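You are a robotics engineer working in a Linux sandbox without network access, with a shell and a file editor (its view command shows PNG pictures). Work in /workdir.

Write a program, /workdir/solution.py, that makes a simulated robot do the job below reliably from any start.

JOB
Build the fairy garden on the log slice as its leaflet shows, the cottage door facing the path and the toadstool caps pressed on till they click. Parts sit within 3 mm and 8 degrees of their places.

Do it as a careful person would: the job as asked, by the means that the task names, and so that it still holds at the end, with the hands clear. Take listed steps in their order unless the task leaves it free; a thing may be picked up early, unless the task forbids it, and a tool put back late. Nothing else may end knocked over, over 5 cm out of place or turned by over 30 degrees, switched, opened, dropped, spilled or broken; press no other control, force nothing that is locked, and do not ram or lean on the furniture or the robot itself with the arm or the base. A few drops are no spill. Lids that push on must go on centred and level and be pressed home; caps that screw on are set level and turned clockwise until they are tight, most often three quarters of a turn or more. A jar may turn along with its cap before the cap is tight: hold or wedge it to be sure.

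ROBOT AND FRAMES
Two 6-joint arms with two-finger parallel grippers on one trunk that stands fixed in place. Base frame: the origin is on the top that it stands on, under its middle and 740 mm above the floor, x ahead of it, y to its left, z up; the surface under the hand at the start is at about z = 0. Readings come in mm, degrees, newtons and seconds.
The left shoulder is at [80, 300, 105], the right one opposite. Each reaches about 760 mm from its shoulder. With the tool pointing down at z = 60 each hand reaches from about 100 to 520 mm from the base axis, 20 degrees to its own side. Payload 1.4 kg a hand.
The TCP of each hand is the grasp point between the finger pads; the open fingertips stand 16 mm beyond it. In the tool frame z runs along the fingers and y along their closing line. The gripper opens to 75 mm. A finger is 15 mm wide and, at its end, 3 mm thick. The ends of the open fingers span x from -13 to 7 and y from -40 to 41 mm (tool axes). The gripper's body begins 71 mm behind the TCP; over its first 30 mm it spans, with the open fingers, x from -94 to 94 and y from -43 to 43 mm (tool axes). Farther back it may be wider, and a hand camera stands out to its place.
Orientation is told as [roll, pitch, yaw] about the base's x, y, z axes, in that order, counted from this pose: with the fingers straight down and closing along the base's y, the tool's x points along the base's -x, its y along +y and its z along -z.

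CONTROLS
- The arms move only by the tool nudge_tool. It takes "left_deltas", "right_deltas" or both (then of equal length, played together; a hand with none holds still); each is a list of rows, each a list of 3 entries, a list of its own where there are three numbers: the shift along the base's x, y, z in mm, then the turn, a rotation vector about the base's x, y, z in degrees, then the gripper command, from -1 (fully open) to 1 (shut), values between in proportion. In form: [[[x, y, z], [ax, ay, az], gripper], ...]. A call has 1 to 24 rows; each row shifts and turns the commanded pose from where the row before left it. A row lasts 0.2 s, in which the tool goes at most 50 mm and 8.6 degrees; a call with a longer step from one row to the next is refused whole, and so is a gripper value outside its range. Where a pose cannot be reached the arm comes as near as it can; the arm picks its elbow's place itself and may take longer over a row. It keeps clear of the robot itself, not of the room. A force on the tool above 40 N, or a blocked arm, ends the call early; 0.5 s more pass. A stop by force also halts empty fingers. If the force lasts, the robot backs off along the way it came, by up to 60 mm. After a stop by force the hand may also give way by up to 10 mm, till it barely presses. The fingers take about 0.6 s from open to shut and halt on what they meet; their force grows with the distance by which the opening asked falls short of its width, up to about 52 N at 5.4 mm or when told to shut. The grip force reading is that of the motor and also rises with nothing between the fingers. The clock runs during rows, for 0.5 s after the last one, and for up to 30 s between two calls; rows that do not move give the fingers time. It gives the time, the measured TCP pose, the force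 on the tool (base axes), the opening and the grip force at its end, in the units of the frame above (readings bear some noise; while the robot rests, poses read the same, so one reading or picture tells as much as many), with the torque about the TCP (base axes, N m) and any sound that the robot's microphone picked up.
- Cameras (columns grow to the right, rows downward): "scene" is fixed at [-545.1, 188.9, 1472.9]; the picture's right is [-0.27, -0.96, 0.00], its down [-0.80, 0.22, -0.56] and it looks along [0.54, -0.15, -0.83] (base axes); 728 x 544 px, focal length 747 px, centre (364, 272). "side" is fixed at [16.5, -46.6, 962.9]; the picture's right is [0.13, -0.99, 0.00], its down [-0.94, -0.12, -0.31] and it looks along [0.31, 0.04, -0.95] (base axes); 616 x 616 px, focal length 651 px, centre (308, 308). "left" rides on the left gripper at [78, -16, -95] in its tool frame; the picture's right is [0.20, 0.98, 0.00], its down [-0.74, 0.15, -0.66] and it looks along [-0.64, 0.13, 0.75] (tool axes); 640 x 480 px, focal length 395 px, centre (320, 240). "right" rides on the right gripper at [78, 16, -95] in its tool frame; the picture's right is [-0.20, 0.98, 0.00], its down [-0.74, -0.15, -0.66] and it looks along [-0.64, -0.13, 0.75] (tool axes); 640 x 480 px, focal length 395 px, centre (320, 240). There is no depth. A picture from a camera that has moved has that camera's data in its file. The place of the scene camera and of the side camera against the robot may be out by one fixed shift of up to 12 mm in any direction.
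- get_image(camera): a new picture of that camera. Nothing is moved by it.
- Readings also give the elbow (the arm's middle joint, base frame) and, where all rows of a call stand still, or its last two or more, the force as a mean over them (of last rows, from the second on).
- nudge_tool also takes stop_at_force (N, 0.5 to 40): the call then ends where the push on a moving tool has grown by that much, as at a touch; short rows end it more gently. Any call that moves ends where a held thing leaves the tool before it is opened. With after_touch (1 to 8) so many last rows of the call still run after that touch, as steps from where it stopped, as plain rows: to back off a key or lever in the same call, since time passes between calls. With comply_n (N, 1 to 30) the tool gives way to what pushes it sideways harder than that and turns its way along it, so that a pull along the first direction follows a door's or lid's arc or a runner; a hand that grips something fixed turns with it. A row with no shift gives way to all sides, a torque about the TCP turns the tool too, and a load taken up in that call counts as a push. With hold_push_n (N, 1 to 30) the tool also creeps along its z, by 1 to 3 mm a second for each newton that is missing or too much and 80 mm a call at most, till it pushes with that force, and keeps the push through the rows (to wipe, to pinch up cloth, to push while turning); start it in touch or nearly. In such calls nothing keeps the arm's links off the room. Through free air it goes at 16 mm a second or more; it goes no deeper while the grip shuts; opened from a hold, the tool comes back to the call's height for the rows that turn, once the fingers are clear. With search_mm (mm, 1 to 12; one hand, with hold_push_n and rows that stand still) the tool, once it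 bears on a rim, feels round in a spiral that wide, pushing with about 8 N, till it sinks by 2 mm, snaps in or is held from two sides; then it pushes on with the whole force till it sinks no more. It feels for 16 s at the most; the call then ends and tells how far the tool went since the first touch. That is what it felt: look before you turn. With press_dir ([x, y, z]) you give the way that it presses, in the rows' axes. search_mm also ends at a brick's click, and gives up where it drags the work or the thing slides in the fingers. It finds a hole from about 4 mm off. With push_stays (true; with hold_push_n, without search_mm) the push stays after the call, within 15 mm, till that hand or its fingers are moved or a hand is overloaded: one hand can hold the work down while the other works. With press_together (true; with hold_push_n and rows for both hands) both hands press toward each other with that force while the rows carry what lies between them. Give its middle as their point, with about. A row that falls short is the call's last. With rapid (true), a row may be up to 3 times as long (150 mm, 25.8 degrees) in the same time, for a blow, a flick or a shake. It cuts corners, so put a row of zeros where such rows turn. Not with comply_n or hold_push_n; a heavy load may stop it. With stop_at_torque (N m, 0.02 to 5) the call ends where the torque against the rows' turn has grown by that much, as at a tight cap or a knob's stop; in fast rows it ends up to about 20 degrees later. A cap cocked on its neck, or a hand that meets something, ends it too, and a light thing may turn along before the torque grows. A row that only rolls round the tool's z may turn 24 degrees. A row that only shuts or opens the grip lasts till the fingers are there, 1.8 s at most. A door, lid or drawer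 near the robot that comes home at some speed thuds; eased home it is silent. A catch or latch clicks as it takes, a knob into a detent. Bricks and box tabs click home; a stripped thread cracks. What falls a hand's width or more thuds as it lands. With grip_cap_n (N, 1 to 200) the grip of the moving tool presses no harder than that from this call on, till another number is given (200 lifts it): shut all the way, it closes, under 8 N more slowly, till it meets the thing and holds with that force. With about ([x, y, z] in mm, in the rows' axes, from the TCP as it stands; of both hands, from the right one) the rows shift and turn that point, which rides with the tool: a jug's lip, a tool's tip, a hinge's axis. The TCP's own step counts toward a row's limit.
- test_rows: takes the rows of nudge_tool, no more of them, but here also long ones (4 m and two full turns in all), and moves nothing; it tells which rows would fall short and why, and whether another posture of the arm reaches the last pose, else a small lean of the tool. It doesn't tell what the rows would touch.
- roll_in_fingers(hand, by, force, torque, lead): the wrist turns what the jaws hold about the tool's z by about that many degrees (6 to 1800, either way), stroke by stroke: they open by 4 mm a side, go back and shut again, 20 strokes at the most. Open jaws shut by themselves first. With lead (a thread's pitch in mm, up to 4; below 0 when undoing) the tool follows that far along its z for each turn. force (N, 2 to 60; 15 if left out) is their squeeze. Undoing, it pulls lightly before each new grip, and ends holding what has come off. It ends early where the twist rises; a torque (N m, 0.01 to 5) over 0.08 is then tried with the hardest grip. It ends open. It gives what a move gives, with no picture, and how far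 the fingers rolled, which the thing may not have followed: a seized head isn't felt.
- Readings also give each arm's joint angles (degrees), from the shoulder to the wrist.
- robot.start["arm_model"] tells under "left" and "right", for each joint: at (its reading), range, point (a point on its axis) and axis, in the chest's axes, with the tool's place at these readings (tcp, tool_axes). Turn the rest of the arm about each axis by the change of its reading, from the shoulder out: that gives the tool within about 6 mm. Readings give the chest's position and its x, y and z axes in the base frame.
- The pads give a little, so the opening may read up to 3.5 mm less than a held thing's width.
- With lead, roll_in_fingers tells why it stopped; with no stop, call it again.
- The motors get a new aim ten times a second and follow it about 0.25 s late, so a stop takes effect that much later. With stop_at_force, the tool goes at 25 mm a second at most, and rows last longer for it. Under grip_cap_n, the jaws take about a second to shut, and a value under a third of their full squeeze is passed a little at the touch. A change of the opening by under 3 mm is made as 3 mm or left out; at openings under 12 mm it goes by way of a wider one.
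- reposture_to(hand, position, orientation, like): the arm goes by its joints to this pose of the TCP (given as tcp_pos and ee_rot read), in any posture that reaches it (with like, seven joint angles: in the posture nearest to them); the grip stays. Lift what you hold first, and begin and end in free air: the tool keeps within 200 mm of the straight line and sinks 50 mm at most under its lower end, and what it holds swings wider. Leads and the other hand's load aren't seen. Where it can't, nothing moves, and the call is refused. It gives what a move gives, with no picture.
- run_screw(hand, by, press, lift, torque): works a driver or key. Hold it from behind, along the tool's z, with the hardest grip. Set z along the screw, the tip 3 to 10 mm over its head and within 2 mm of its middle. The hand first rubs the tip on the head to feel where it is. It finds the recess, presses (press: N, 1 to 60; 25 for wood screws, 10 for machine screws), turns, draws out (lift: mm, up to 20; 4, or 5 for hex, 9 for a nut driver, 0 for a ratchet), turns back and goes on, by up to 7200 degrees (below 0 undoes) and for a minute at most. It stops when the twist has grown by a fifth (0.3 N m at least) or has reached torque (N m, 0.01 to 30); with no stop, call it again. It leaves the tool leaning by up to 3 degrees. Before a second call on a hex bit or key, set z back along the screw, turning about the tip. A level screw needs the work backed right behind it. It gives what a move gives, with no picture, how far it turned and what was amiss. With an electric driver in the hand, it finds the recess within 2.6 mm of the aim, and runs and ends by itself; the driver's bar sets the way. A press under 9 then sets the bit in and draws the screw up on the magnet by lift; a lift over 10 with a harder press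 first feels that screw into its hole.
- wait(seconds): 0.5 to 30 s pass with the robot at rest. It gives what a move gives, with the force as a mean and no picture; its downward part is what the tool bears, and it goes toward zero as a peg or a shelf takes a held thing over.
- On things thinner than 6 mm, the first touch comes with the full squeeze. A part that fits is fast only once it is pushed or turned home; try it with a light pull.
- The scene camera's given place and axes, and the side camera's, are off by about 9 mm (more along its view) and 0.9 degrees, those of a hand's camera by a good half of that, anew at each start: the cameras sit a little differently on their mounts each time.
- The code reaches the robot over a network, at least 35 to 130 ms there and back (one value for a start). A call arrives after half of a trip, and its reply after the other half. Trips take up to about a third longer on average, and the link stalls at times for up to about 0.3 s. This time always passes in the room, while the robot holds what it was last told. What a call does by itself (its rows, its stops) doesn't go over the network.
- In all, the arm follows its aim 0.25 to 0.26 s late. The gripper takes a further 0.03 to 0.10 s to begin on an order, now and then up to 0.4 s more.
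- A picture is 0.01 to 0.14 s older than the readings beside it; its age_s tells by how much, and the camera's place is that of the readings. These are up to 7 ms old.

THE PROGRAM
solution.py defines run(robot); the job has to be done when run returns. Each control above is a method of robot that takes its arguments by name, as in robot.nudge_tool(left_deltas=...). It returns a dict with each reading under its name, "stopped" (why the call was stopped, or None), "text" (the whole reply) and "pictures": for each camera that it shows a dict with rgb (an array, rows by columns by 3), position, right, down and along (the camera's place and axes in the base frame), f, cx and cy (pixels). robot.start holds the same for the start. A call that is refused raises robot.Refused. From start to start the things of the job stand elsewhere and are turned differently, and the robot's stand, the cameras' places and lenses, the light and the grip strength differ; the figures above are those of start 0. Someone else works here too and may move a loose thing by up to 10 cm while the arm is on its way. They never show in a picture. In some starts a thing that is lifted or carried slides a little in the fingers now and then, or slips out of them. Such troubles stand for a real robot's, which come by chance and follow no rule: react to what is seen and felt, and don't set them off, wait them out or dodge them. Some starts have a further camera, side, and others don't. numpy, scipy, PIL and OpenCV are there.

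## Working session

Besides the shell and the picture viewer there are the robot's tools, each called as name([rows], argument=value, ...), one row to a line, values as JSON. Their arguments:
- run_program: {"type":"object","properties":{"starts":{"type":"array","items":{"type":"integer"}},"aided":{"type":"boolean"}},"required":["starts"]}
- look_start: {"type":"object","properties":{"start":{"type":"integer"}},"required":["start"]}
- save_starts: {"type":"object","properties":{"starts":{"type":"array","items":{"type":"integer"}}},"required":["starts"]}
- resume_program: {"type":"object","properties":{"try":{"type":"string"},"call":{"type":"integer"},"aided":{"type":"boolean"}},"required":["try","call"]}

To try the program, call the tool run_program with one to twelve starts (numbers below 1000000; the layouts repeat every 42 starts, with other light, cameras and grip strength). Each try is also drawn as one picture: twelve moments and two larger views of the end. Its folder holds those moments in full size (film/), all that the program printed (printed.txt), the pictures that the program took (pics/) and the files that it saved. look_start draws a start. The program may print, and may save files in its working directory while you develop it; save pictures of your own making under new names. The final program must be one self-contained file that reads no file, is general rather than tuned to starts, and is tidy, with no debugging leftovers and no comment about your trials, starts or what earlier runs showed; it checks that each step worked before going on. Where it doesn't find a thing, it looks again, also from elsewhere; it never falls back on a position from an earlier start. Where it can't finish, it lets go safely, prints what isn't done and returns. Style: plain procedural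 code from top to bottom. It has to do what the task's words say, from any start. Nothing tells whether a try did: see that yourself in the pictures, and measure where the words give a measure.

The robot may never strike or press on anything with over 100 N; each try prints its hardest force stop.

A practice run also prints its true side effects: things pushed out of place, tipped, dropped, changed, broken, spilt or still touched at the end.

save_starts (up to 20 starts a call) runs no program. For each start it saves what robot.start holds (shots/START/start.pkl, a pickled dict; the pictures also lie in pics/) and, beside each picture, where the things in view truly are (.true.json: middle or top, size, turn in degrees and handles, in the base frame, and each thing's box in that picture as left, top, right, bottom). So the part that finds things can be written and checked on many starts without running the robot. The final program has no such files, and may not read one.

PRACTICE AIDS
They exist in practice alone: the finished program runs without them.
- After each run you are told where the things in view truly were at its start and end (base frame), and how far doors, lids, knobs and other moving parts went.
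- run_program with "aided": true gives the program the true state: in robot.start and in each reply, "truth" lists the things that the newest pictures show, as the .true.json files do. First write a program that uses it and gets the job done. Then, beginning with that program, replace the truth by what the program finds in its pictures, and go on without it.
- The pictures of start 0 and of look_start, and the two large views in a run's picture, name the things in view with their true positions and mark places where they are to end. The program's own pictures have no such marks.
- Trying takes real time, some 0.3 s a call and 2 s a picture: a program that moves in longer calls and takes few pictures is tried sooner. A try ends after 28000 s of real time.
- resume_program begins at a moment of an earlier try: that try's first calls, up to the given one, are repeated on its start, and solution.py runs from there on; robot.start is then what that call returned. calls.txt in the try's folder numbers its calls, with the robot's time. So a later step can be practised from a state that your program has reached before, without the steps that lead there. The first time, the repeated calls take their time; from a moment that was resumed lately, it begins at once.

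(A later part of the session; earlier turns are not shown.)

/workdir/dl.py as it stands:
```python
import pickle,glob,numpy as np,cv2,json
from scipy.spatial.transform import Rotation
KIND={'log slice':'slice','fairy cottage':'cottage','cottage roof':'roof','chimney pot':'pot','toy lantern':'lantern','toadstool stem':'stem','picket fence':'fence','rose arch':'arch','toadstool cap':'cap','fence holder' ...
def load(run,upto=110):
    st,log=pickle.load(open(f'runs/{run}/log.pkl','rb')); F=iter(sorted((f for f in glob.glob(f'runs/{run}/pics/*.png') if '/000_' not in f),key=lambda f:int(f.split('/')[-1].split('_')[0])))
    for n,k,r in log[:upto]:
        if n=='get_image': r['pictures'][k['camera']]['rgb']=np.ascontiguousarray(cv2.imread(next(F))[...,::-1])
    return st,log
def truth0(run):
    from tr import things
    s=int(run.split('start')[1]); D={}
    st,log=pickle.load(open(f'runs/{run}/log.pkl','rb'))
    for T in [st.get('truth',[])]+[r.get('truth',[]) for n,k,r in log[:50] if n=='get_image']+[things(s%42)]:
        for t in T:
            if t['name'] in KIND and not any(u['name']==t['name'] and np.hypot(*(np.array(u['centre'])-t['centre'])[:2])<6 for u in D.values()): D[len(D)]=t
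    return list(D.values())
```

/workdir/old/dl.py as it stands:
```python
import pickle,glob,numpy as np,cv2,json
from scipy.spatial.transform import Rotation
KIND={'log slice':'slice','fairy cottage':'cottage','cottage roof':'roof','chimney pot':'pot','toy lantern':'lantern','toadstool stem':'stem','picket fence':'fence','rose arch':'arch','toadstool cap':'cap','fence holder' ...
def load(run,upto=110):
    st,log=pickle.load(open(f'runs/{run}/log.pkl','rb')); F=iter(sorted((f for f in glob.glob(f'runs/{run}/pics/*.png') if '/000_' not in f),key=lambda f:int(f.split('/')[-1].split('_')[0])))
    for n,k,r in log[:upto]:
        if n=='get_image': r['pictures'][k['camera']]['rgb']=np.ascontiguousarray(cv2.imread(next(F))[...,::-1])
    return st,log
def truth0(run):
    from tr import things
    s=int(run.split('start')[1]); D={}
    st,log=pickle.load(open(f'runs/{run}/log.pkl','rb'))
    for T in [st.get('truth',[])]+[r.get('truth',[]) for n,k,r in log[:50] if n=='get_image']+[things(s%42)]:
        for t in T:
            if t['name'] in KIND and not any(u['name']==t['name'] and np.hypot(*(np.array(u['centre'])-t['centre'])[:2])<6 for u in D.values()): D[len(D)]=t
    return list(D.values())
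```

```bash
cd /workdir; cat src/p8.py; cat src/dev.py
```

```text
# ---------------------------------------------------------------- looking round

# Postures, high above everything, from which a hand's camera sees its side of the table.
SURVEY = np.array([(-10, -38, 91, 82, 75, 80), (-45, -33, 91, 82, 90, 90), (-50, -23, 96, 82, 35, 105),
                   (-110, -28, 96, 82, 50, 105), (-60, -38, 96, 82, 80, 102), (20, -33, 86, 82, 85, 95),
                   (30, -38, 91, 82, 100, 105), (45, -33, 91, 82, 75, 95), (60, -33, 96, 82, 65, 102),
                   (85, -38, 91, 82, 90, 95), (-20, -33, 91, 82, 105, -95)])


def raise_arm(job, hand):
    """Takes an arm from its starting place straight up and then to its parking place."""
    joints = joints_now(job, hand)
    x, y = read_tool(hand, joints)[:2, 3]
    raised = frame(-SIDE[hand] * joints[0] * Z, (x, y, 315)) @ turned(Y, -38) @ DOWN
    glide(job, hand, np.append(solve_joints(hand, raised)[:5], joints[5]))
    glide(job, hand, PARK)


def survey(job, scatter):
    """Takes views of the whole table, from postures that are scattered by so many degrees."""
    views = []
    for hand in HANDS:
        for number, joints in enumerate(SURVEY):
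            joints = joints + job["random"].uniform(-scatter, scatter, 6) * (1, 0, 0, 0, 1, 0.5)
            (glide if number else travel)(job, hand, joints)
            views.append(take_view(job, hand))
        glide(job, hand, PARK)
    return views


def find_the_rest(job):
    """Searches the views for what is lacking, and looks closely where there are signs of it."""
    for kind in COUNTS:
        visited = []
        while True:
            leads = [lead for lead in search(job, kind) if all(length(lead - other) > 40 for other in visited)
                     and min(length(lead - shoulder) for shoulder in SHOULDER.values()) < 800]
            if not leads or len(visited) == 3:
                break
            visited.append(leads[0])
            look_at(job, HANDS, leads[0], 260)


def find_everything(job, first):
    """Surveys the table and maps all that is on it. The first time, the cameras are studied too."""
    job["views"] = []
    views = survey(job, 0 if first else 10)
    if first:
        for hand in HANDS:
            study_camera(job, hand)
        adjust(job)
    for view in views:
        hide_robot(job, view)
    for kind in [*COUNTS, "slice"]:
        search(job, kind)
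    if lacking(job, "slice"):
        raise Setback("the log slice wasn't found")
    map_clutter(job)
    find_the_rest(job)
    map_clutter(job)
    say("found", [(t["kind"], middle_of(t).round().tolist()) for t in job["things"]], [k for k in COUNTS if lacking(job, k)])


def is_gone(job, thing):
    """Whether the views show that a thing has left its place. Where they are in doubt, it is looked at closely."""
    for looks in range(3):
        fits = [sight(job, view, thing) for view in best_views(job, thing["kind"], thing["pose"], 4)]
        fits = [fit for fit in fits if fit["share"] > 0.3]
        if fits: say("stock", thing["kind"], mean_quality(fits), [(round(float(f["quality"]), 2), round(float(f["share"]), 2)) for f in fits])
        if not fits or any(map(borne_out, fits)):
            return False
        if looks == 2 or sum(fit["share"] for fit in fits) > 1.8 and mean_quality(fits) < 0.1:
            return True
        look_at(job, HANDS, middle_of(thing), 240)


def bears_a_part(job, thing):
    offsets = np.array([middle_of(other) - middle_of(thing) for other in job["things"]])
    return thing["kind"] not in TOPS and ((length(offsets[:, :2]) < 5) & (offsets[:, 2] > 15)).any()


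def take_stock(job, point):
    """Looks afresh round a point, forgets the things that are no longer there and searches for them nearby."""
    job["views"] = []
    for _ in range(3):
        look_at(job, HANDS, point, 280)
    for thing in sorted(job["things"], key=lambda thing: -middle_of(thing)[2]):
        if not bears_a_part(job, thing) and is_gone(job, thing):
            reach = SHAPES[thing["kind"]]["radius"] if thing["kind"] in TOPS else 1
            job["things"] = [other for other in job["things"] if length(middle_of(other) - middle_of(thing)) > reach]
    find_the_rest(job)


def check_door(job, cottage):
    """Makes sure which wall of the cottage has the door, by looking from further sides till it shows."""
    blue, cream = COLOUR_NAMES.index("blue"), COLOUR_NAMES.index("cream")
    for looks in range(3):
        poses = cottage["pose"] @ turned(Z, np.arange(0, 360, 90))
        doors, scores = carry(poses, grid((-4, 0, 4), [-23], (16, 22, 28))), np.array([0.2, 0, 0.1, 0])
        for view in best_views(job, "cottage", cottage["pose"], 8):
            facing = (unit(doors[:, 4] - view["camera"][:3, 3]) * poses[:, :3, 1]).sum(1)
            likeness = LIKENESS[bins_of(view, doors)].mean(1)
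            scores += np.clip(2 * facing - 0.3, 0, 1) * (likeness[:, blue] - likeness[:, cream])
        best = scores.argmax()
        say("door", scores)
        if scores[best] > 0.8 or scores[(best + 2) % 4] < -1.5 and best % 2 == 0 or looks == 2:
            break
        look_at(job, HANDS, middle_of(cottage), 200, Z - poses[best, :3, 1] * (-1) ** looks)
    if best:
        forget(job, cottage)
        confirm(job, "cottage", poses[best], 5)
    for cottage in things_of(job, "cottage"):
        cottage["door seen"] = True


# ---------------------------------------------------------------- the job

# How many steps, recoveries included, may be spent on one part, and for how many a survey of the table counts.
MOST_ROUNDS = 52
SURVEY_ROUNDS = 8


def sits_in(job, thing, seat):
    """Whether a part is in this seat. A cap is only so once it has clicked."""
    if thing["kind"] == "cap" and seat not in job["pressed seats"]:
        return False
    offsets = twist(inverse(turns_of(thing["kind"], place_on(things_of(job, "slice")[0], *seat))) @ thing["pose"])
    return ((length(offsets[:, :3]) < 10) & (length(offsets[:, 3:]) < 5)).any()


def open_steps(job):
    """The kinds and seats that are still to be done, in the leaflet's order."""
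    return [(kind, seat) for kind, seats in SEATS.items() for seat in seats
            if lacking(job, "slice") or not any(sits_in(job, thing, seat) for thing in things_of(job, kind))]


def loose_things(job, kind):
    return [thing for thing in things_of(job, kind) if not any(sits_in(job, thing, seat) for seat in SEATS[kind])]


def put_aside(job):
    """Sets the load down on a free spot of the table: upright if it can stand and the grasp allows it, or else lying.

    What can't be laid down as it is held is stood up all the same, and left to tip over."""
    load = job["load"]
    kind, pose = load["kind"], tool_now(job, load["hand"]) @ load["pose"]
    spots = list(free_spots(job, {"kind": kind, "pose": pose}, pose, 5))
    resting = np.concatenate([turns_of(kind, rest) for spot in spots for rest in rest_poses(kind, spot, 30)])
    upright = np.concatenate([frame(np.outer(range(0, 360, 30), Z), spot) for spot in spots])
    stands = UPRIGHT in KINDS[kind][2] and handiest(job, upright)[0] < 8
    put_down(job, upright if stands or handiest(job, resting)[0] == np.inf else resting)


def do_step(job, kind, seat):
    """Does the next thing that it takes to get a part of this kind into the seat."""
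    say("======", kind, seat)
    cottages = [cottage for cottage in things_of(job, "cottage") if "door seen" not in cottage]
    if job["load"] and (job["load"]["kind"] != kind or job["load"]["setbacks"] >= MOST_SETBACKS):
        put_aside(job)
    elif lacking(job, "slice") or not (job["load"] or loose_things(job, kind)):
        job["rounds"][len(job["pressed seats"])] += SURVEY_ROUNDS
        find_everything(job, not job["landmarks"])
        if lacking(job, "slice") or not (job["load"] or loose_things(job, kind)) and lacking(job, kind):
            raise Setback(f"a {kind} wasn't found")
    elif job["load"]:
        base = things_of(job, ENTRIES[kind][1])[0]
        goal = place_on(things_of(job, "slice")[0], *seat)
        if base["kind"] != "slice":
            goal = shifted((goal - base["pose"])[2, 3] * Z) @ base["pose"]
        pose = insert(job, goal, base)
        job["pressed seats"].add(seat)
        let_go(job, pose)
    elif cottages:
        check_door(job, cottages[0])
    else:
        job["views"], goal, things = [], place_on(things_of(job, "slice")[0], *seat), loose_things(job, kind)
        thing = min(things, key=lambda thing: len(things) > 1 and plan_grasp(job, thing, thing["pose"], goal, {}, 5)["cost"])
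        grasp, job["focus"] = plan_move(job, thing, goal), middle_of(thing)
        if "hand" not in grasp:
            shove(job, thing)
            take_stock(job, job["focus"])
            return
        say("plan", middle_of(thing), grasp["hand"], grasp["cost"], grasp["width"], np.degrees(np.arcsin(-grasp["tool"][2, 0])), twist(grasp["skew"])[:3], grasp["goal"] is goal)
        pick_up(job, thing, grasp)
        if grasp["goal"] is not goal and kind in SOCKETS["fence holder"] and grasp["goal"][2, 2] > 0.99:
            let_go(job, insert(job, grasp["goal"], things_of(job, "fence holder")[0]))
        elif grasp["goal"] is not goal:
            put_down(job, turns_of(kind, grasp["goal"]))


def back_off(job):
    """After a setback: lifts the hand that was at work as far as it goes, and marks its posture as one to avoid."""
    if job["load"]:
        job["load"]["setbacks"] += 1
    for hand in HANDS:
        job["shunned"][hand].append(joints_now(job, hand))
        if tool_now(job, hand)[2, 3] < 170:
            with contextlib.suppress(Setback):
                rise(job, hand)


def clear_hands(job):
    """Sets down what is still held and parks the arms."""
    for _ in range(4):
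        try:
            if job["load"]:
                put_aside(job)
            travel(job, "left", PARK)
            return
        except Setback as setback:
            print("Setback:", setback)
            back_off(job)


def run(robot):
    job = {"robot": robot, "reply": robot.start, "random": np.random.default_rng(0), "clicks": 0,
           "errors": {hand: USUAL_ERRORS.copy() for hand in HANDS},
           "usual errors": {hand: USUAL_ERRORS.copy() for hand in HANDS},
           "asked opening": {hand: 75 for hand in HANDS},
           "shunned": {hand: [] for hand in HANDS}, "refused": {hand: [] for hand in HANDS},
           "views": [], "sightings": [], "landmarks": [], "things": [], "clutter": np.zeros((0, 3)),
           "greys": {}, "load": None, "focus": None, "pressed seats": set(), "rounds": collections.Counter()}
    JOB[:] = [job]
    for hand in HANDS:
        raise_arm(job, hand)
    rounds, shaken, checked = job["rounds"], False, False
    while rounds[len(job["pressed seats"])] < MOST_ROUNDS and (open_steps(job) or not checked):
        rounds[len(job["pressed seats"])] += 1
        try:
            if shaken:
                take_stock(job, job["focus"])
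                shaken = False
            elif open_steps(job):
                checked = False
                do_step(job, *open_steps(job)[0])
            else:
                take_stock(job, middle_of(things_of(job, "slice")[0]))
                checked = True
        except Setback as setback:
            say("SETBACK", setback)
            print("Setback:", setback)
            back_off(job)
            shaken = job["focus"] is not None and (shaken or not isinstance(setback, NoWay))
    clear_hands(job)
    print("Not done: " + ", ".join(kind for kind, _ in open_steps(job)) if open_steps(job) else "The garden is built.")


# ---- development wrapper
import pickle, time, traceback
class Logged:
    def __init__(self, robot):
        self.robot, self.log, self.Refused = robot, [], robot.Refused
        self.start = {k: v for k, v in robot.start.items() if k != "truth"}
    def __getattr__(self, name):
        def call(**kw):
            try:
                r = getattr(self.robot, name)(**kw)
            except self.Refused as e:
                self.log.append((name, kw, str(e))); raise
            self.log.append((name, kw, {**r, "pictures": {c: {k: v for k, v in p.items() if k != "rgb"} for c, p in r.get("pictures", {}).items()}}))
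            NOW[:] = [r.get("time_s", NOW[0]), len(self.log)]
            return {k: v for k, v in r.items() if k != "truth"}
        return call
NOW = [0, 0]
def say(*a):
    with open("say.txt", "a") as f:
        print("%d %.0fs" % (NOW[1], NOW[0]), *[np.round(x, 2).tolist() if isinstance(x, (np.ndarray, float, np.floating)) else x for x in a], file=f)
plain_run = run
def run(robot):
    logged = Logged(robot)
    try:
        plain_run(logged)
    except Exception:
        say(traceback.format_exc()); print(traceback.format_exc()[-600:])
    say("cpu", time.process_time())
    pickle.dump(({**robot.start, "pictures": {}}, logged.log), open("log.pkl", "wb"))
JOB = []
import sys, zlib
FITS, plain_measure, plain_take, plain_run2 = [], measure, take_view, run
def take_view(job, hand):
    view = plain_take(job, hand); view["call"] = NOW[1]
    return view
plain_follow = follow_load
def follow_load(view, shape, pose, others, tool):
    kind = next(k for k in SHAPES if SHAPES[k] is shape)
    return record(plain_follow(view, shape, pose, others, tool), view, kind, pose, others, tool, None)
def measure(view, kind, pose, others, pivot, covariance):
    return record(plain_measure(view, kind, pose, others, pivot, covariance), view, kind, pose, others, pivot, covariance)
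def record(fit, view, kind, pose, others, pivot, covariance):
    names = [sys._getframe(n).f_code.co_name for n in (2, 3, 4)]
    kinds = [(next((k for k in SHAPES if SHAPES[k] is s), view["opening"]), p) for s, p in others]
    FITS.append(dict(i=NOW[1], call=view["call"], hand=view["hand"], focal=view["focal"], camera=view["camera"], opening=view["opening"], joints=view["joints"],
                     mask=zlib.compress(np.packbits(view["bins"] == HIDDEN).tobytes(), 1), kind=kind, pose=pose, others=kinds, pivot=pivot, cov=covariance, fit=fit, caller=names))
    return fit
def run(robot):
    plain_run2(robot)
    pickle.dump(FITS, open("fits.pkl", "wb"))
    job = {k: v for k, v in JOB[0].items() if k not in ("robot", "views", "reply")}
    pickle.dump(job, open("job.pkl", "wb"))
```

```bash
cd /workdir; grep -n "peg holder\|lantern" runs/028_start840029/say.txt | cut -c1-260 | head -40; cat t20.py; cat off2.py; cat t30.py
```

```text
13:81 124s peg holder []
14:81 124s peg holder [(0.5, 696.0, -863.0), (0.44, 232.0, 168.0), (0.43, 391.0, 487.0), (0.39, 381.0, 474.0), (0.34, 250.0, -919.0), (0.25, 559.0, -310.0)]
16:81 124s confirm peg holder [698.51, -857.32, 10.0] 0.24 [0.26, 0.31, 0.2]
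48:81 124s lantern [(0.02, 291.0, -127.0), (-0.01, 702.0, -942.0), (-0.01, 702.0, -856.0), (-0.01, 701.0, -774.0), (-0.01, 701.0, -816.0), (-0.01, 702.0, -900.0)]
49:81 124s lantern [(0.38, 575.0, 687.0), (0.34, 557.0, 651.0), (0.3, 224.0, 563.0), (0.3, 474.0, -323.0), (0.28, 312.0, 420.0), (0.28, 476.0, -347.0)]
51:81 124s confirm lantern [591.9, 759.23, 7.5] 0.23 [0.22, 0.23, 0.23, 0.27]
56:81 124s lantern [(0.02, 290.0, -127.0), (-0.01, 701.0, -942.0), (-0.01, 700.0, -857.0), (-0.01, 700.0, -774.0), (-0.01, 700.0, -816.0), (-0.01, 700.0, -900.0)]
57:81 124s lantern [(0.41, 572.0, 685.0), (0.3, 475.0, -321.0), (0.29, 260.0, 618.0), (0.27, 296.0, 248.0), (0.27, 312.0, 535.0), (0.26, 475.0, -347.0)]
59:81 124s confirm lantern [591.22, 758.9, 7.5] 0.22 [0.2, 0.23, 0.21, 0.26]
61:86 162s lantern [(0.02, 290.0, -127.0), (-0.01, 700.0, -943.0), (-0.01, 700.0, -857.0), (-0.01, 699.0, -775.0), (-0.01, 700.0, -817.0), (-0.01, 700.0, -901.0)]
62:86 162s lantern [(0.31, 473.0, -323.0), (0.31, 617.0, 776.0), (0.29, 233.0, 591.0), (0.28, 311.0, 419.0), (0.28, 475.0, -346.0), (0.26, 296.0, 248.0)]
65:94 179s lantern [(0.02, 290.0, -127.0), (-0.01, 700.0, -943.0), (-0.01, 700.0, -857.0), (-0.01, 699.0, -775.0), (-0.01, 700.0, -817.0), (-0.01, 700.0, -901.0)]
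66:94 179s lantern [(0.31, 617.0, 776.0), (0.3, 480.0, -315.0), (0.29, 233.0, 591.0), (0.28, 311.0, 419.0), (0.26, 296.0, 248.0), (0.26, 480.0, -288.0)]
69:101 194s lantern [(0.02, 290.0, -127.0), (-0.01, 700.0, -943.0), (-0.01, 700.0, -857.0), (-0.01, 699.0, -775.0), (-0.01, 700.0, -817.0), (-0.01, 700.0, -901.0)]
70:101 194s lantern [(0.31, 315.0, 607.0), (0.31, 617.0, 776.0), (0.3, 480.0, -315.0), (0.28, 311.0, 419.0), (0.26, 296.0, 248.0), (0.26, 480.0, -288.0)]
71:101 194s found [('slice', [279.0, -184.0, 26.0]), ('fence holder', [352.0, -388.0, 10.0]), ('peg holder', [700.0, -859.0, 10.0]), ('cottage', [298.0, -501.0, 30.0]), ('roof', [114.0, -486.0, 19.0]), ('fence', [352.0, -388.0, 32.0]), ('fence', [309.0, -383.0
368:522 656s ====== lantern (56, -6, 27, 0)
371:596 769s lantern [(0.04, 288.0, -130.0), (0.0, 706.0, -772.0), (-0.01, 702.0, -858.0), (-0.01, 703.0, -942.0), (-0.01, 704.0, -902.0), (-0.02, 702.0, -816.0)]
372:596 769s lantern [(0.38, 556.0, 671.0), (0.36, 569.0, 687.0), (0.31, 309.0, 491.0), (0.29, 269.0, 532.0), (0.29, 477.0, -326.0), (0.25, 556.0, -359.0)]
374:596 769s confirm lantern [556.41, 631.43, 7.5] 0.16 [0.19, 0.14, 0.15, 0.2, 0.24, 0.04]
376:596 769s confirm lantern [568.58, 726.35, 7.5] 0.17 [0.22, 0.21, 0.13, 0.15]
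377:596 769s lantern [(0.04, 288.0, -130.0), (0.0, 706.0, -772.0), (-0.01, 702.0, -858.0), (-0.01, 703.0, -942.0), (-0.01, 704.0, -902.0), (-0.02, 702.0, -816.0)]
378:596 769s lantern [(0.4, 557.0, 675.0), (0.38, 569.0, 687.0), (0.3, 477.0, -326.0), (0.3, 269.0, 532.0), (0.28, 326.0, 514.0), (0.25, 557.0, -360.0)]
380:596 769s confirm lantern [556.72, 635.26, 7.5] 0.16 [0.18, 0.18, 0.1, 0.2, 0.18]
382:596 769s confirm lantern [568.58, 726.35, 7.5] 0.18 [0.22, 0.22, 0.13, 0.16]
384:600 777s lantern [(0.04, 288.0, -130.0), (0.0, 706.0, -772.0), (-0.01, 702.0, -858.0), (-0.01, 703.0, -942.0), (-0.01, 704.0, -902.0), (-0.02, 702.0, -816.0)]
385:600 777s lantern [(0.3, 565.0, 779.0), (0.3, 477.0, -326.0), (0.29, 302.0, 534.0), (0.29, 241.0, 514.0), (0.25, 476.0, -269.0), (0.16, 554.0, 854.0)]
388:606 789s lantern [(0.04, 288.0, -130.0), (0.0, 706.0, -772.0), (-0.01, 702.0, -858.0), (-0.01, 703.0, -942.0), (-0.01, 704.0, -902.0), (-0.02, 702.0, -816.0)]
389:606 789s lantern [(0.3, 565.0, 779.0), (0.29, 302.0, 534.0), (0.29, 241.0, 514.0), (0.28, 478.0, -320.0), (0.26, 494.0, -274.0), (0.16, 554.0, 854.0)]
392:613 803s lantern [(0.04, 288.0, -130.0), (0.0, 706.0, -772.0), (-0.01, 702.0, -858.0), (-0.01, 703.0, -942.0), (-0.01, 704.0, -902.0), (-0.02, 702.0, -816.0)]
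393:613 803s lantern [(0.31, 232.0, 592.0), (0.3, 565.0, 779.0), (0.28, 606.0, 587.0), (0.28, 478.0, -320.0), (0.26, 494.0, -274.0), (0.16, 554.0, 854.0)]
394:613 803s found [('slice', [279.0, -182.0, 26.0]), ('fence holder', [353.0, -386.0, 10.0]), ('peg holder', [702.0, -858.0, 10.0]), ('fence', [353.0, -387.0, 32.0]), ('fence', [309.0, -382.0, 32.0]), ('arch', [396.0, -391.0, 50.0]), ('cottage', [227.0, -179.
395:613 803s SETBACK a lantern wasn't found
405:634 847s lantern [(0.05, 288.0, -127.0), (0.0, 703.0, -942.0), (0.0, 702.0, -900.0), (0.0, 702.0, -858.0), (0.0, 702.0, -816.0), (0.0, 701.0, -774.0)]
406:634 847s lantern [(0.4, 289.0, -220.0), (0.39, 217.0, -230.0), (0.37, 199.0, -84.0), (0.3, 281.0, 4.0), (0.26, 223.0, -187.0), (0.23, 279.0, -173.0)]
408:634 847s confirm lantern [257.16, -230.33, 45.5] 0.02 [0.0, 0.09]
410:634 847s confirm lantern [178.67, -118.07, 45.5] 0.16 [0.13, 0.22, 0.14]
413:645 873s lantern [(0.05, 288.0, -127.0), (0.0, 703.0, -942.0), (0.0, 702.0, -900.0), (0.0, 702.0, -858.0), (0.0, 702.0, -816.0), (0.0, 701.0, -774.0)]
414:645 873s lantern [(0.42, 218.0, -226.0), (0.4, 289.0, -220.0), (0.4, 201.0, -83.0), (0.35, 191.0, -260.0), (0.27, 171.0, -114.0), (0.24, 282.0, -175.0)]
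416:645 873s confirm lantern [258.12, -226.09, 45.5] 0.05 [0.0, 0.11]
import off2; from off2 import *
off2.VERB=False
for run in sys.argv[1:]:
    t0=time.time(); job=survey_job(run); Q=[]
    off2.say=lambda *a:Q.append(a)
    for k in COUNTS: search(job,k)
    map_clutter(job)
    print(run,'%.0fs'%(time.time()-t0),len(job['sightings']),len(job['clutter']),len(job['bare cells']),compare(job,run),[(a[1][:5],round(float(a[3]),2)) for a in Q if a[0]=='confirm'],flush=True)
import time,sys,os,copy
os.environ['OPENBLAS_NUM_THREADS']='1'
for f in('p1','p1b','p2','p3','p4','p5','p6','p7','p8'):
    if os.path.exists(f'src/{f}.py'): exec(compile(open(f'src/{f}.py').read(),f'src/{f}.py','exec'))
cv2.setNumThreads(1)
np.set_printoptions(suppress=True,linewidth=200,precision=2)
from dl import *; from mont import mont
VERB=True
def say(*a):
    if VERB: print(*[np.round(x, 2).tolist() if isinstance(x, (np.ndarray, float, np.floating)) else x for x in a])
class One:
    def get_image(s,camera): return s.r
    def wait(s,seconds): return s.job['reply']
    def test_rows(s,**k): return {'text':'every row is in reach'}
def survey_job(run):
    st,log=load(run); R=One(); job=R.job=dict(robot=R,reply=st,errors={h:USUAL_ERRORS.copy() for h in HANDS},views=[],landmarks=[],things=[],sightings=[],load=None,shunned={h:[] for h in HANDS},clicks=0,refused={h:[] for h in HANDS},greys={},focus=None,clutter=np.zeros((0,3)),random=np.random.default_rng(0)); job['usual errors']={h:USUAL_ERRORS.copy() for h in HANDS}
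    for n,k,r in log:
        if n=='get_image':
            R.r=r; take_view(job,k['camera'])
            if len(job['views'])==22: break
        elif 'left_tcp_pos' in r: job['reply']=r
    for h in HANDS: study_camera(job,h)
    adjust(job)
    for v in job['views']: hide_robot(job,v)
    return job
def compare(job,run):
    T=truth0(run); A=[];Bq=[];out=[]; used=set()
    for t in job['things']:
        c=[(length(np.array(u['centre'][:2])-middle_of(t)[:2]),i) for i,u in enumerate(T) if KIND[u['name']]==t['kind']]
        if c and min(c)[0]<30: used.add(min(c)[1]); A.append((t,T[min(c)[1]]))
        else: out.append('FALSE %s %s'%(t['kind'],middle_of(t).round()))
    out+=['MISS %s %s'%(u['name'],u['centre']) for i,u in enumerate(T) if i not in used]
    if len(A)>2:
        a=np.array([middle_of(t)[:2] for t,u in A])@[1,1j]; b=np.array([u['centre'][:2] for t,u in A])@[1,1j]; r=((b-b.mean())*np.conj(a-a.mean())).sum(); r/=abs(r); e=abs((a-a.mean())*r-(b-b.mean()))
        for (t,u),x in zip(A,e):
            tilt=angle_between(t['pose'][:3,2],Z); per=KINDS[t['kind']][1]; dy=(twist(t['pose'])[2]+np.degrees(np.angle(r))-u['yaw']+per/2)%per-per/2
            if abs(tilt-u['tilt'])>10 or (per>15 and abs(dy)>4) or x>4 or abs(middle_of(t)[2]-u['centre'][2])>5: out.append('OFF %s d%.1f tilt %d/%d dyaw %d z %d'%(t['kind'],x,tilt,u['tilt'],dy,middle_of(t)[2]))
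        out.insert(0,'gauge %.1f %.2f err %.1f/%.1f'%(abs(a.mean()-b.mean()),np.degrees(np.angle(r)),np.median(e),e.max()))
    return out
def draw(job,v,things=None):
    im=v['smooth'].copy(); im[v['bins']==HIDDEN]//=2
    for t in things or job['things']:
        if view_worth(v,t['kind'],t['pose'])>0:
            for u in visible_edges(v,SHAPES[t['kind']],inverse(v['camera'])@t['pose'],scene_for(job,v,t))[1]: im[int(round(u[1])),int(round(u[0]))]=(0,255,255)
    return im
def topmap(job):
    im=np.zeros((len(MAP_X)//2+1,len(MAP_Y)//2+1,3),np.uint8)
    ix=lambda P:(np.clip(((P[:,0]-MAP_X[0])/10+.5).astype(int),0,len(im)-1),np.clip(((P[:,1]-MAP_Y[0])/10+.5).astype(int),0,im.shape[1]-1))
    im[ix(job['bare cells'])]=(0,60,0)
    C=job['clutter']; C=C[np.argsort(C[:,2])]; im[ix(C)]=cv2.applyColorMap(np.uint8(np.clip(30+C[:,2]*.6,0,255))[:,None],cv2.COLORMAP_JET)[:,0,::-1]
    for t in job['things']: im[ix(carry(t['pose'],SHAPES[t['kind']]['skin']))]=255
    im[ix(np.array([SHOULDER['left'],SHOULDER['right'],(0,0,0)]))]=(255,0,255)
    return cv2.resize(im[::-1,::-1],None,fx=3,fy=3,interpolation=0)
if __name__=='__main__':
    VERB=len(sys.argv)==2
    for s in sys.argv[1:]:
        t0=time.time(); run='011_start'+s; job=survey_job(run)
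        search(job,COUNTS); t1=time.time(); map_clutter(job)
        print(s,'%.0fs %.1fs'%(t1-t0,time.time()-t1),len(job['sightings']),len(job['clutter']),np.percentile(length(misfits_of(job)),[50,90]).round(1),compare(job,run),flush=True)
        job['robot']=None; pickle.dump(job,open(f'v/job{s}.pkl','wb'))
import off2; from off2 import *
off2.VERB=False
job=survey_job('028_start840029')
for k in ('slice','fence holder','peg holder'): search(job,k)
off2.VERB=True
search(job,'lantern')
ph=things_of(job,'peg holder')[0]; print(twist(ph['pose']))
pose=max((place_on(ph,*s) for s in SOCKETS['peg holder']['lantern']),key=lambda p:p[1,3])
ims=[]
for v in best_views(job,'lantern',pose,6):
    t=dict(kind='lantern',pose=pose); c=project(v,carry(inverse(v['camera']),[middle_of(t)]))[0]
    x0,y0=int(np.clip(c[0]-60,0,520)),int(np.clip(c[1]-60,0,360)); cr=lambda im:cv2.resize(im[y0:y0+120,x0:x0+120],None,fx=2,fy=2,interpolation=0)
    L=lambda n:cv2.cvtColor(np.uint8(127+127*LIKENESS[v['bins'],COLOUR_NAMES.index(n)]),cv2.COLOR_GRAY2RGB)
    ims.append(np.vstack([cr(v['smooth']),cr(draw(job,v,[t])),cr(L('black')),cr(L('yellow'))]))
mont(ims,6,'v/a.png',list(range(6)),1)
```

```bash
cd /workdir; cat src/p2.py; cat src/p1b.py | cut -c1-150
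```

```text
# ---------------------------------------------------------------- shapes

def block(colour, xs, ys, zs):
    return colour, grid(xs, ys, zs)


def lathe(colour, *profile, at=(0, 0), sides=24):
    """A turned piece from its (radius, height) profile."""
    angles = np.linspace(0, 2 * np.pi, sides, endpoint=False)
    return colour, np.array([(at[0] + r * np.cos(a), at[1] + r * np.sin(a), z) for r, z in profile for a in angles])


def prism(colour, outline, ys):
    """A piece with this (x, z) outline, drawn out along y."""
    return colour, np.array([(x, y, z) for x, z in outline for y in ys], float)


def placed(piece, pose):
    return piece[0], carry(pose, piece[1])


def solid(pieces):
    """Faces, edges and extent of a shape that is made of coloured convex pieces."""
    hulls = [ConvexHull(corners) for _, corners in pieces]
    ends, sides = [], []
    for hull in (hull for hull, (colour, _) in zip(hulls, pieces) if colour not in RAGGED):
        for index, (triangle, neighbours) in enumerate(zip(hull.simplices, hull.neighbors)):
            for corner, neighbour in enumerate(neighbours):
                normals = hull.equations[[index, neighbour], :3]
                if neighbour > index and normals[0] @ normals[1] < 0.9999:
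                    ends.append(hull.points[np.delete(triangle, corner)])
                    sides.append(normals)
    faces = [np.unique(hull.equations.round(6), axis=0) for hull in hulls]
    most = max(map(len, faces))
    corners = np.concatenate([hull.points for hull in hulls])
    middles = np.array([(hull.min_bound + hull.max_bound) / 2 for hull in hulls])
    middle = (corners.min(0) + corners.max(0)) / 2
    return {"faces": np.array([np.pad(planes, ((0, most - len(planes)), (0, 0)), "edge") for planes in faces]),
            "colours": np.array([COLOUR_NAMES.index(colour) for colour, _ in pieces]),
            "middles": middles, "radii": np.array([length(h.points - m).max() for h, m in zip(hulls, middles)]),
            "pieces": [hull.points[hull.vertices] for hull in hulls], "corners": corners, "middle": middle,
            "radius": length(corners - middle).max(), "ends": np.array(ends), "sides": np.array(sides)}


def with_skin(shape, step):
    """Adds points on the shape's surface, about a step apart."""
    low, high = shape["corners"].min(0), shape["corners"].max(0)
    skin = []
    for axis, sign in grid(range(3), (1, -1)).astype(int):
        spans = [np.linspace(a + 0.3, b - 0.3, int((b - a) / step) + 2) for a, b in zip(low, high)]
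        spans[axis] = [(low if sign > 0 else high)[axis]]
        eye = shape["middle"] - 5000 * sign * np.eye(3)[axis]
        rays = unit(grid(*spans) - eye)
        depth, owner, _, normal = cast([(shape, shifted(-eye))], rays)
        skin.append((eye + rays * depth[:, None])[(owner == 0) & (abs(normal[:, axis]) > 0.5)])
    return {**shape, "skin": np.concatenate(skin)}


def cast(scene, rays):
    """What rays from the origin meet first among the (shape, pose) pairs: depth, index, colour and normal."""
    depth, owner = np.full(len(rays), 1e4), np.full(len(rays), -1)
    colour, normal = np.full(len(rays), -1), np.zeros((len(rays), 3))
    directions = unit(rays)
    for index, (shape, pose) in enumerate(scene):
        middles = carry(pose, shape["middles"])
        along = np.maximum(directions @ middles.T, 0)
        ray, piece = np.nonzero((middles ** 2).sum(1) - along ** 2 < shape["radii"] ** 2)
        if not len(ray):
            continue
        normals = shape["faces"][..., :3] @ pose[:3, :3].T
        inside = normals @ pose[:3, 3] - shape["faces"][..., 3] - 0.04
        slope = (normals[piece] @ rays[ray, :, None])[..., 0]
        crossing = inside[piece] / np.where(slope == 0, -1e-9, slope)
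        entries = np.where(slope <= 0, crossing, -1e9)
        entry = entries.max(1)
        hits = np.nonzero((entry < np.where(slope <= 0, 1e9, crossing).min(1)) & (entry > 0) & (entry < depth[ray]))[0]
        hits = hits[np.argsort(-entry[hits])]
        ray, piece = ray[hits], piece[hits]
        depth[ray], owner[ray], colour[ray] = entry[hits], index, shape["colours"][piece]
        normal[ray] = normals[piece, entries[hits].argmax(1)]
    return depth, owner, colour, normal


def half_round(radius, height, count):
    return [(radius * np.cos(a), height + radius * np.sin(a)) for a in np.linspace(0, np.pi, count)]


def pegs(colour):
    return [lathe(colour, (1.7, 0), (2.9, 1.5), (2.9, 11), at=(x, 0), sides=12) for x in (-22, 22)]


def hole(at, radius, top):
    return lathe("dark", (radius, top - 1), (radius, top), at=at, sides=16)


def stone(number):
    corners = lathe("stone", (1, 37.5), (1, 38.8), sides=7)[1] * (10.7, 8.4, 1)
    return placed(("stone", corners), frame(23.5 * number * Z, (3 * (-1) ** number, 12 - 24 * number, 0)))


def finger_pieces(opening, depth):
    tip = [(6.9, 0.1, 15.9), (-5.3, 0.1, 15.9), (5.7, 3.1, 14.2), (-5, 2.5, 14.2)]
    waist = [(6, 0.1, -11.4), (5.8, 7.5, -11.4), (-30.1, 0.9, -11.4), (-29, 3, -11.4)]
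    root = waist + np.array([(0, 0, -1), (0, 0.413, -1), (-0.92, 0.066, -1), (-0.92, 0.09, -1)]) * (depth - 11.4)
    return [("grey", (np.array(corners) + opening / 2 * Y) * (1, side, 1))
            for corners in (tip + waist, [*waist, *root]) for side in (1, -1)]


# Where the parts go, in the frame of the slice: x, y, height of the part's foot, and turn.
SEATS = {"cottage": [(0, 52, 28, 0)], "roof": [(0, 52, 80, 0)], "pot": [(0, 52, 108, 0)],
         "stem": [(-70, 60, 27, 0), (-84, 6, 27, 0), (76, 52, 27, 0)],
         "cap": [(-70, 60, 66, 0), (-84, 6, 66, 0), (76, 52, 66, 0)],
         "lantern": [(56, -6, 27, 0)], "fence": [(-66, -59, 27, -28), (66, -59, 27, 28)], "arch": [(0, -88, 27, 0)]}
ARCH_RIMS = list(zip(half_round(18, 55, 7), half_round(26, 55, 7)))

PIECES = {
    "slice": [lathe("bark", (121, 0), (121, 36.2), sides=32), lathe("rings", (112, 34), (112, 36.8), sides=32)]
    + [hole(seat[:2], 5.2, 37) for seat in SEATS["stem"]] + [hole(SEATS["lantern"][0][:2], 4.2, 37)]
    + [hole(carry(frame(turn * Z, (x, y, 0)), [peg * X])[0, :2], 3.3, 37)
       for x, y, _, turn in SEATS["fence"] + SEATS["arch"] for peg in (-22, 22)]
    + [stone(number) for number in range(4)]
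    + [lathe("leaf", (r, 36), (r, 38 + 0.6 * r), (r / 2, 38 + r), at=(x, y), sides=8)
       for x, y, r in ((-40, 96, 11), (41, 96, 12), (96, 6, 13), (-35, -17, 15))],
    "cottage": [block("cream", (-25, 25), (-22, 22), (0, 60)), block("shade", (-20, 20), (-16.5, 16.5), (59, 60.1)),
                prism("blue", [(-8.3, 11), (8.3, 11)] + half_round(8.3, 34, 7), (-22.3, -21))]
    + [block("yellow", xs, ys, (32.3, 46.2)) for side in (1, -1)
       for xs, ys in (((11.2 * side, 21.6 * side), (-22.3, -21)), ((24 * side, 25.3 * side), (-5.2, 5.2)))],
    "roof": [block("wood", (-18.5, 18.5), (-15.7, 15.7), (0, 8)), hole((0, 0), 4.2, 38.4),
             prism("brown", [(side * x, z) for side in (1, -1) for x, z in ((33.4, 8), (33.4, 12.7), (9, 38.3))],
                   (-27.3, 27.3))],
    "pot": [lathe("orange", (2.7, 0), (3.7, 1), (3.7, 10)), lathe("orange", (7.4, 10), (7, 30.2)),
            lathe("orange", (8.5, 30.2), (8.5, 34)), lathe("black", (5.35, 33), (5.35, 34.1))],
    "stem": [lathe("white", (3.5, 0), (4.85, 1.3), (4.85, 11)), lathe("white", (8.5, 11), (7.2, 39)),
             lathe("white", (4, 39), (4, 45.7), (2.7, 47))],
    "cap": [lathe("red", (16.1, 0), (16.1, 8.1), (14.7, 11.5), (12.3, 14.5), (8.5, 17), (4, 18.4), (1, 19), sides=32)],
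    "lantern": [lathe("black", (2.8, 0), (3.8, 1), (3.8, 11)), lathe("black", (7, 11), (2.8, 20.6)),
                lathe("black", (2.8, 20.6), (2.8, 57.6), sides=16), lathe("black", (6.9, 57.6), (6.9, 60.4)),
                lathe("yellow", (6.9, 60.4), (6.8, 71.5)), lathe("black", (7.9, 71.5), (7.9, 73.4), (1.8, 79.5))],
    "fence": pegs("white") + [block("white", (-22, 22), (-1.8, 1.8), (z - 2.5, z + 2.5)) for z in (18, 32)]
    + [prism("white", [(x - 4, 11.5), (x + 4, 11.5), (x + 4, 42.4), (x, 46.5), (x - 4, 42.4)], (-3.4, 3.4))
       for x in range(-22, 23, 11)],
    "arch": pegs("green") + [block("green", (18 * side, 26 * side), (-5, 5), (11, 55)) for side in (1, -1)]
    + [prism("green", first + second, (-5, 5)) for first, second in zip(ARCH_RIMS, ARCH_RIMS[1:])],
    "fence holder": [block("wood", (-45, 45), (-62, 62), (0, 20))],
    "peg holder": [block("wood", (-105, 105), (-25, 25), (0, 20))],
}
SKIN_STEPS = {"slice": 5, "fence holder": 5, "peg holder": 5, "cottage": 3.5, "roof": 3.5}
SHAPES = {kind: with_skin(solid(pieces), SKIN_STEPS.get(kind, 2.5)) for kind, pieces in PIECES.items()}

# For each kind: its main colour, the turn about its own axis that leaves it the same, and the ways it can rest.
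UPRIGHT, ON_FACE, UPSIDE_DOWN = (0, 0, 0), (90, 0, 0), (180, 0, 0)
KINDS = {
    "slice": ("rings", 360, [UPRIGHT]),
    "fence holder": ("wood", 180, [UPRIGHT]), "peg holder": ("wood", 180, [UPRIGHT]),
    "cottage": ("cream", 360, [UPRIGHT, ON_FACE, (-90, 0, 0), (0, 90, 0), (0, -90, 0), UPSIDE_DOWN]),
    "roof": ("brown", 180, [UPRIGHT, ON_FACE, (0, 28, 0), (0, 134, 0), UPSIDE_DOWN]),
    "pot": ("orange", 15, [UPRIGHT, (87, 0, 0), UPSIDE_DOWN]), "stem": ("white", 15, [UPRIGHT, (93, 0, 0)]),
    "cap": ("red", 15, [UPRIGHT, UPSIDE_DOWN]), "lantern": ("yellow", 15, [(89, 0, 0)]),
    "fence": ("white", 180, [ON_FACE]), "arch": ("green", 180, [ON_FACE]),
}
# How many there are of each kind, in the order in which they are looked for.
COUNTS = {"slice": 1, "fence holder": 1, "peg holder": 1, "cottage": 1, "roof": 1, "fence": 2, "arch": 1, "stem": 3,
          "cap": 3, "lantern": 1, "pot": 1}
# The things that others stand on or in: the heights of their tops, and their holes.
TOPS = {"slice": 38, "fence holder": 20, "peg holder": 20}
SOCKETS = {"slice": SEATS, "fence holder": {kind: [(0, y, 9, 0) for y in (-44, 0, 44)] for kind in ("fence", "arch")},
           "peg holder": {kind: [(x, 0, 9.5, 0) for x in range(-84, 85, 42)] for kind in ("lantern", "pot")}}


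# ---------------------------------------------------------------- colours

# Means and spreads of log(red / green), log(blue / green) and log brightness, counted from the table's own.
COLOURS = {
    "table": (0, 0, -0.15, 0.03, 0.03, 0.35), "grey": (0.14, 0.17, -0.65, 0.04, 0.07, 0.4),
    "white": (0.16, 0.12, 0.25, 0.04, 0.05, 0.35), "stone": (0.14, 0.18, 0.15, 0.04, 0.05, 0.25),
    "wood": (0.3, -0.07, 0.25, 0.05, 0.05, 0.35), "rings": (0.3, -0.13, 0.3, 0.06, 0.05, 0.25),
    "bark": (0.28, 0, -0.45, 0.04, 0.06, 0.5), "dark": (0.43, -0.27, -0.8, 0.1, 0.18, 0.45),
    "leaf": (0.06, -0.55, -0.55, 0.12, 0.22, 0.45), "cream": (0.19, -0.01, 0.15, 0.035, 0.045, 0.4),
    "shade": (0.24, -0.05, -0.55, 0.035, 0.055, 0.35), "blue": (-0.2, 0.55, -0.5, 0.2, 0.15, 0.4),
    "yellow": (0.27, -0.48, 0.05, 0.05, 0.12, 0.35), "brown": (0.48, -0.02, -0.35, 0.05, 0.04, 0.35),
    "orange": (0.71, -0.2, -0.4, 0.09, 0.09, 0.35), "red": (0.95, 0.07, -0.25, 0.28, 0.08, 0.45),
    "black": (0.18, 0.12, -0.8, 0.1, 0.1, 0.3), "green": (-0.28, -0.22, -0.4, 0.16, 0.12, 0.35),
}
COLOUR_NAMES = list(COLOURS)
STONE, WHITE = COLOUR_NAMES.index("stone"), COLOUR_NAMES.index("white")
RAGGED = ("bark", "rings", "leaf")
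BIN_LOW, BIN_STEP, BIN_COUNTS = np.array([-0.6, -0.9, -2]), np.array([0.025, 0.025, 0.25]), np.array([76, 64, 12])


def likeness_table():
    """For each bin of colour space and each colour, from -1 (unlike) to 1 (as like as any other colour)."""
    values = np.array(list(COLOURS.values()))
    bins = BIN_LOW + BIN_STEP * (grid(*map(range, BIN_COUNTS)) + 0.5)
    unlikeness = (((bins[:, None] - values[:, :3]) / values[:, 3:]) ** 2).sum(-1) / 2
    excess = unlikeness - np.minimum(unlikeness.min(1, keepdims=True), 4)
    return np.vstack([np.clip(2 - excess / 1.5, -1, 1), np.zeros(len(values))]).astype(np.float32)


LIKENESS = likeness_table()
HIDDEN = len(LIKENESS) - 1


def colour_features(smooth):
    return np.log(smooth + 6.0, dtype=np.float32) @ np.float32([[1, 0, 1 / 3], [-1, -1, 1 / 3], [0, 1, 1 / 3]])


def colour_bins(smooth, grey):
    """Each pixel's bin of colour space, counted from the table. The fingers' grey tells which pixels show that."""
    features, expected = colour_features(smooth), grey - COLOURS["grey"][:3]
    few = features[::5, ::5].reshape(-1, 3)
    table = few[(length((few - expected)[:, :2]) < 0.1) & (few[:, 2] > expected[2] - 1.1)]
    lowest = np.median(np.vstack([table, np.tile(expected, (150, 1))]), 0) + BIN_LOW
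    steps = np.clip((features - np.float32(lowest)) / np.float32(BIN_STEP), 0, BIN_COUNTS - 1).astype(np.uint16)
    return steps @ np.uint16([BIN_COUNTS[1] * BIN_COUNTS[2], BIN_COUNTS[2], 1])
```

```bash
cd /workdir; cat dl.py; ls runs | tr '\n' ' '; cat st.py
```

```text
import pickle,glob,numpy as np,cv2,json
from scipy.spatial.transform import Rotation
KIND={'log slice':'slice','fairy cottage':'cottage','cottage roof':'roof','chimney pot':'pot','toy lantern':'lantern','toadstool stem':'stem','picket fence':'fence','rose arch':'arch','toadstool cap':'cap','fence holder':'fence holder','peg holder':'peg holder'}
def load(run,upto=110):
    st,log=pickle.load(open(f'runs/{run}/log.pkl','rb')); F=iter(sorted((f for f in glob.glob(f'runs/{run}/pics/*.png') if '/000_' not in f),key=lambda f:int(f.split('/')[-1].split('_')[0])))
    for n,k,r in log[:upto]:
        if n=='get_image': r['pictures'][k['camera']]['rgb']=np.ascontiguousarray(cv2.imread(next(F))[...,::-1])
    return st,log
def truth0(run):
    from tr import things
    s=int(run.split('start')[1]); D={}
    st,log=pickle.load(open(f'runs/{run}/log.pkl','rb'))
    for T in [st.get('truth',[])]+[r.get('truth',[]) for n,k,r in log[:50] if n=='get_image']+[things(s%42)]:
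        for t in T:
            if t['name'] in KIND and not any(u['name']==t['name'] and np.hypot(*(np.array(u['centre'])-t['centre'])[:2])<6 for u in D.values()): D[len(D)]=t
    return list(D.values())
002_start1 005_start23 006_start4 006_start6 007_start4 008_start6 009_start6 010_start4 010_start5 010_start6 010_start7 011_start0 011_start1 011_start14 011_start17 011_start19 011_start2 011_start21 011_start24 011_start3 011_start30 011_start34 011_start4 012_start3 012_start4 013_start3 013_start45 014_start5 014_start6 015_start0 015_start1 015_start10 015_start11 015_start12 015_start2 015_start3 015_start4 015_start6 015_start7 015_start8 015_start9 016_start5 016_start7 017_start0 017_start1 017_start10 017_start11 017_start12 017_start15 017_start19 017_start2 017_start3 017_start4 017_start7 017_start8 018_start1 018_start13 018_start16 018_start17 018_start18 018_start21 018_start22 018_start24 018_start27 018_start30 018_start34 018_start41 019_start20 019_start25 019_start26 019_start28 019_start29 019_start31 019_start32 019_start33 019_start35 019_start36 019_start37 019_start83 020_start26 021_start14 021_start23 021_start26 021_start35 021_start37 021_start38 021_start39 021_start40 021_start47 021_start48 021_start51 021_start83 022_start420003 022_start420004 022_start420008 022_start420012 022_start420013 022_start420015 022_start420016 022_start420018 022_start420019 022_start420021 022_start420027 022_start420035 026_start420004 026_start420012 026_start420021 026_start700040 026_start840000 026_start840001 026_start840002 026_start840005 026_start840006 026_start840007 026_start840013 026_start840015 027_start700040 027_start840003 027_start840008 027_start840009 027_start840010 027_start840011 027_start840014 027_start840016 027_start840017 027_start840018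 027_start840019 027_start840020 028_start840022 028_start840023 028_start840024 028_start840025 028_start840027 028_start840028 028_start840029 028_start840030 028_start840031 028_start840032 028_start840033 028_start840034 """Summary of the tries of a run: st.py 015"""
import sys,glob,re
for d in sorted(glob.glob(f'runs/{sys.argv[1]}_start*'),key=lambda d:int(d.split('start')[1])):
    L=open(d+'/say.txt').read().split('\n'); n=lambda w:sum(w in l for l in L)
    print(d[5:],L[-2],'| lowered',n(' lowered'),'seated',n(' seated'),'lineups',n('line up'),'relays',sum(' plan ' in l and l.endswith('False') for l in L),'veto',n(' veto'),'heard',[l.split(' ',2)[0]+l.split(':')[1] for l in L if ' heard' in l and 'snap' not in l])
    for l in L:
        if 'SETBACK' in l or 'Error' in l: print('     ',l[:170])
```

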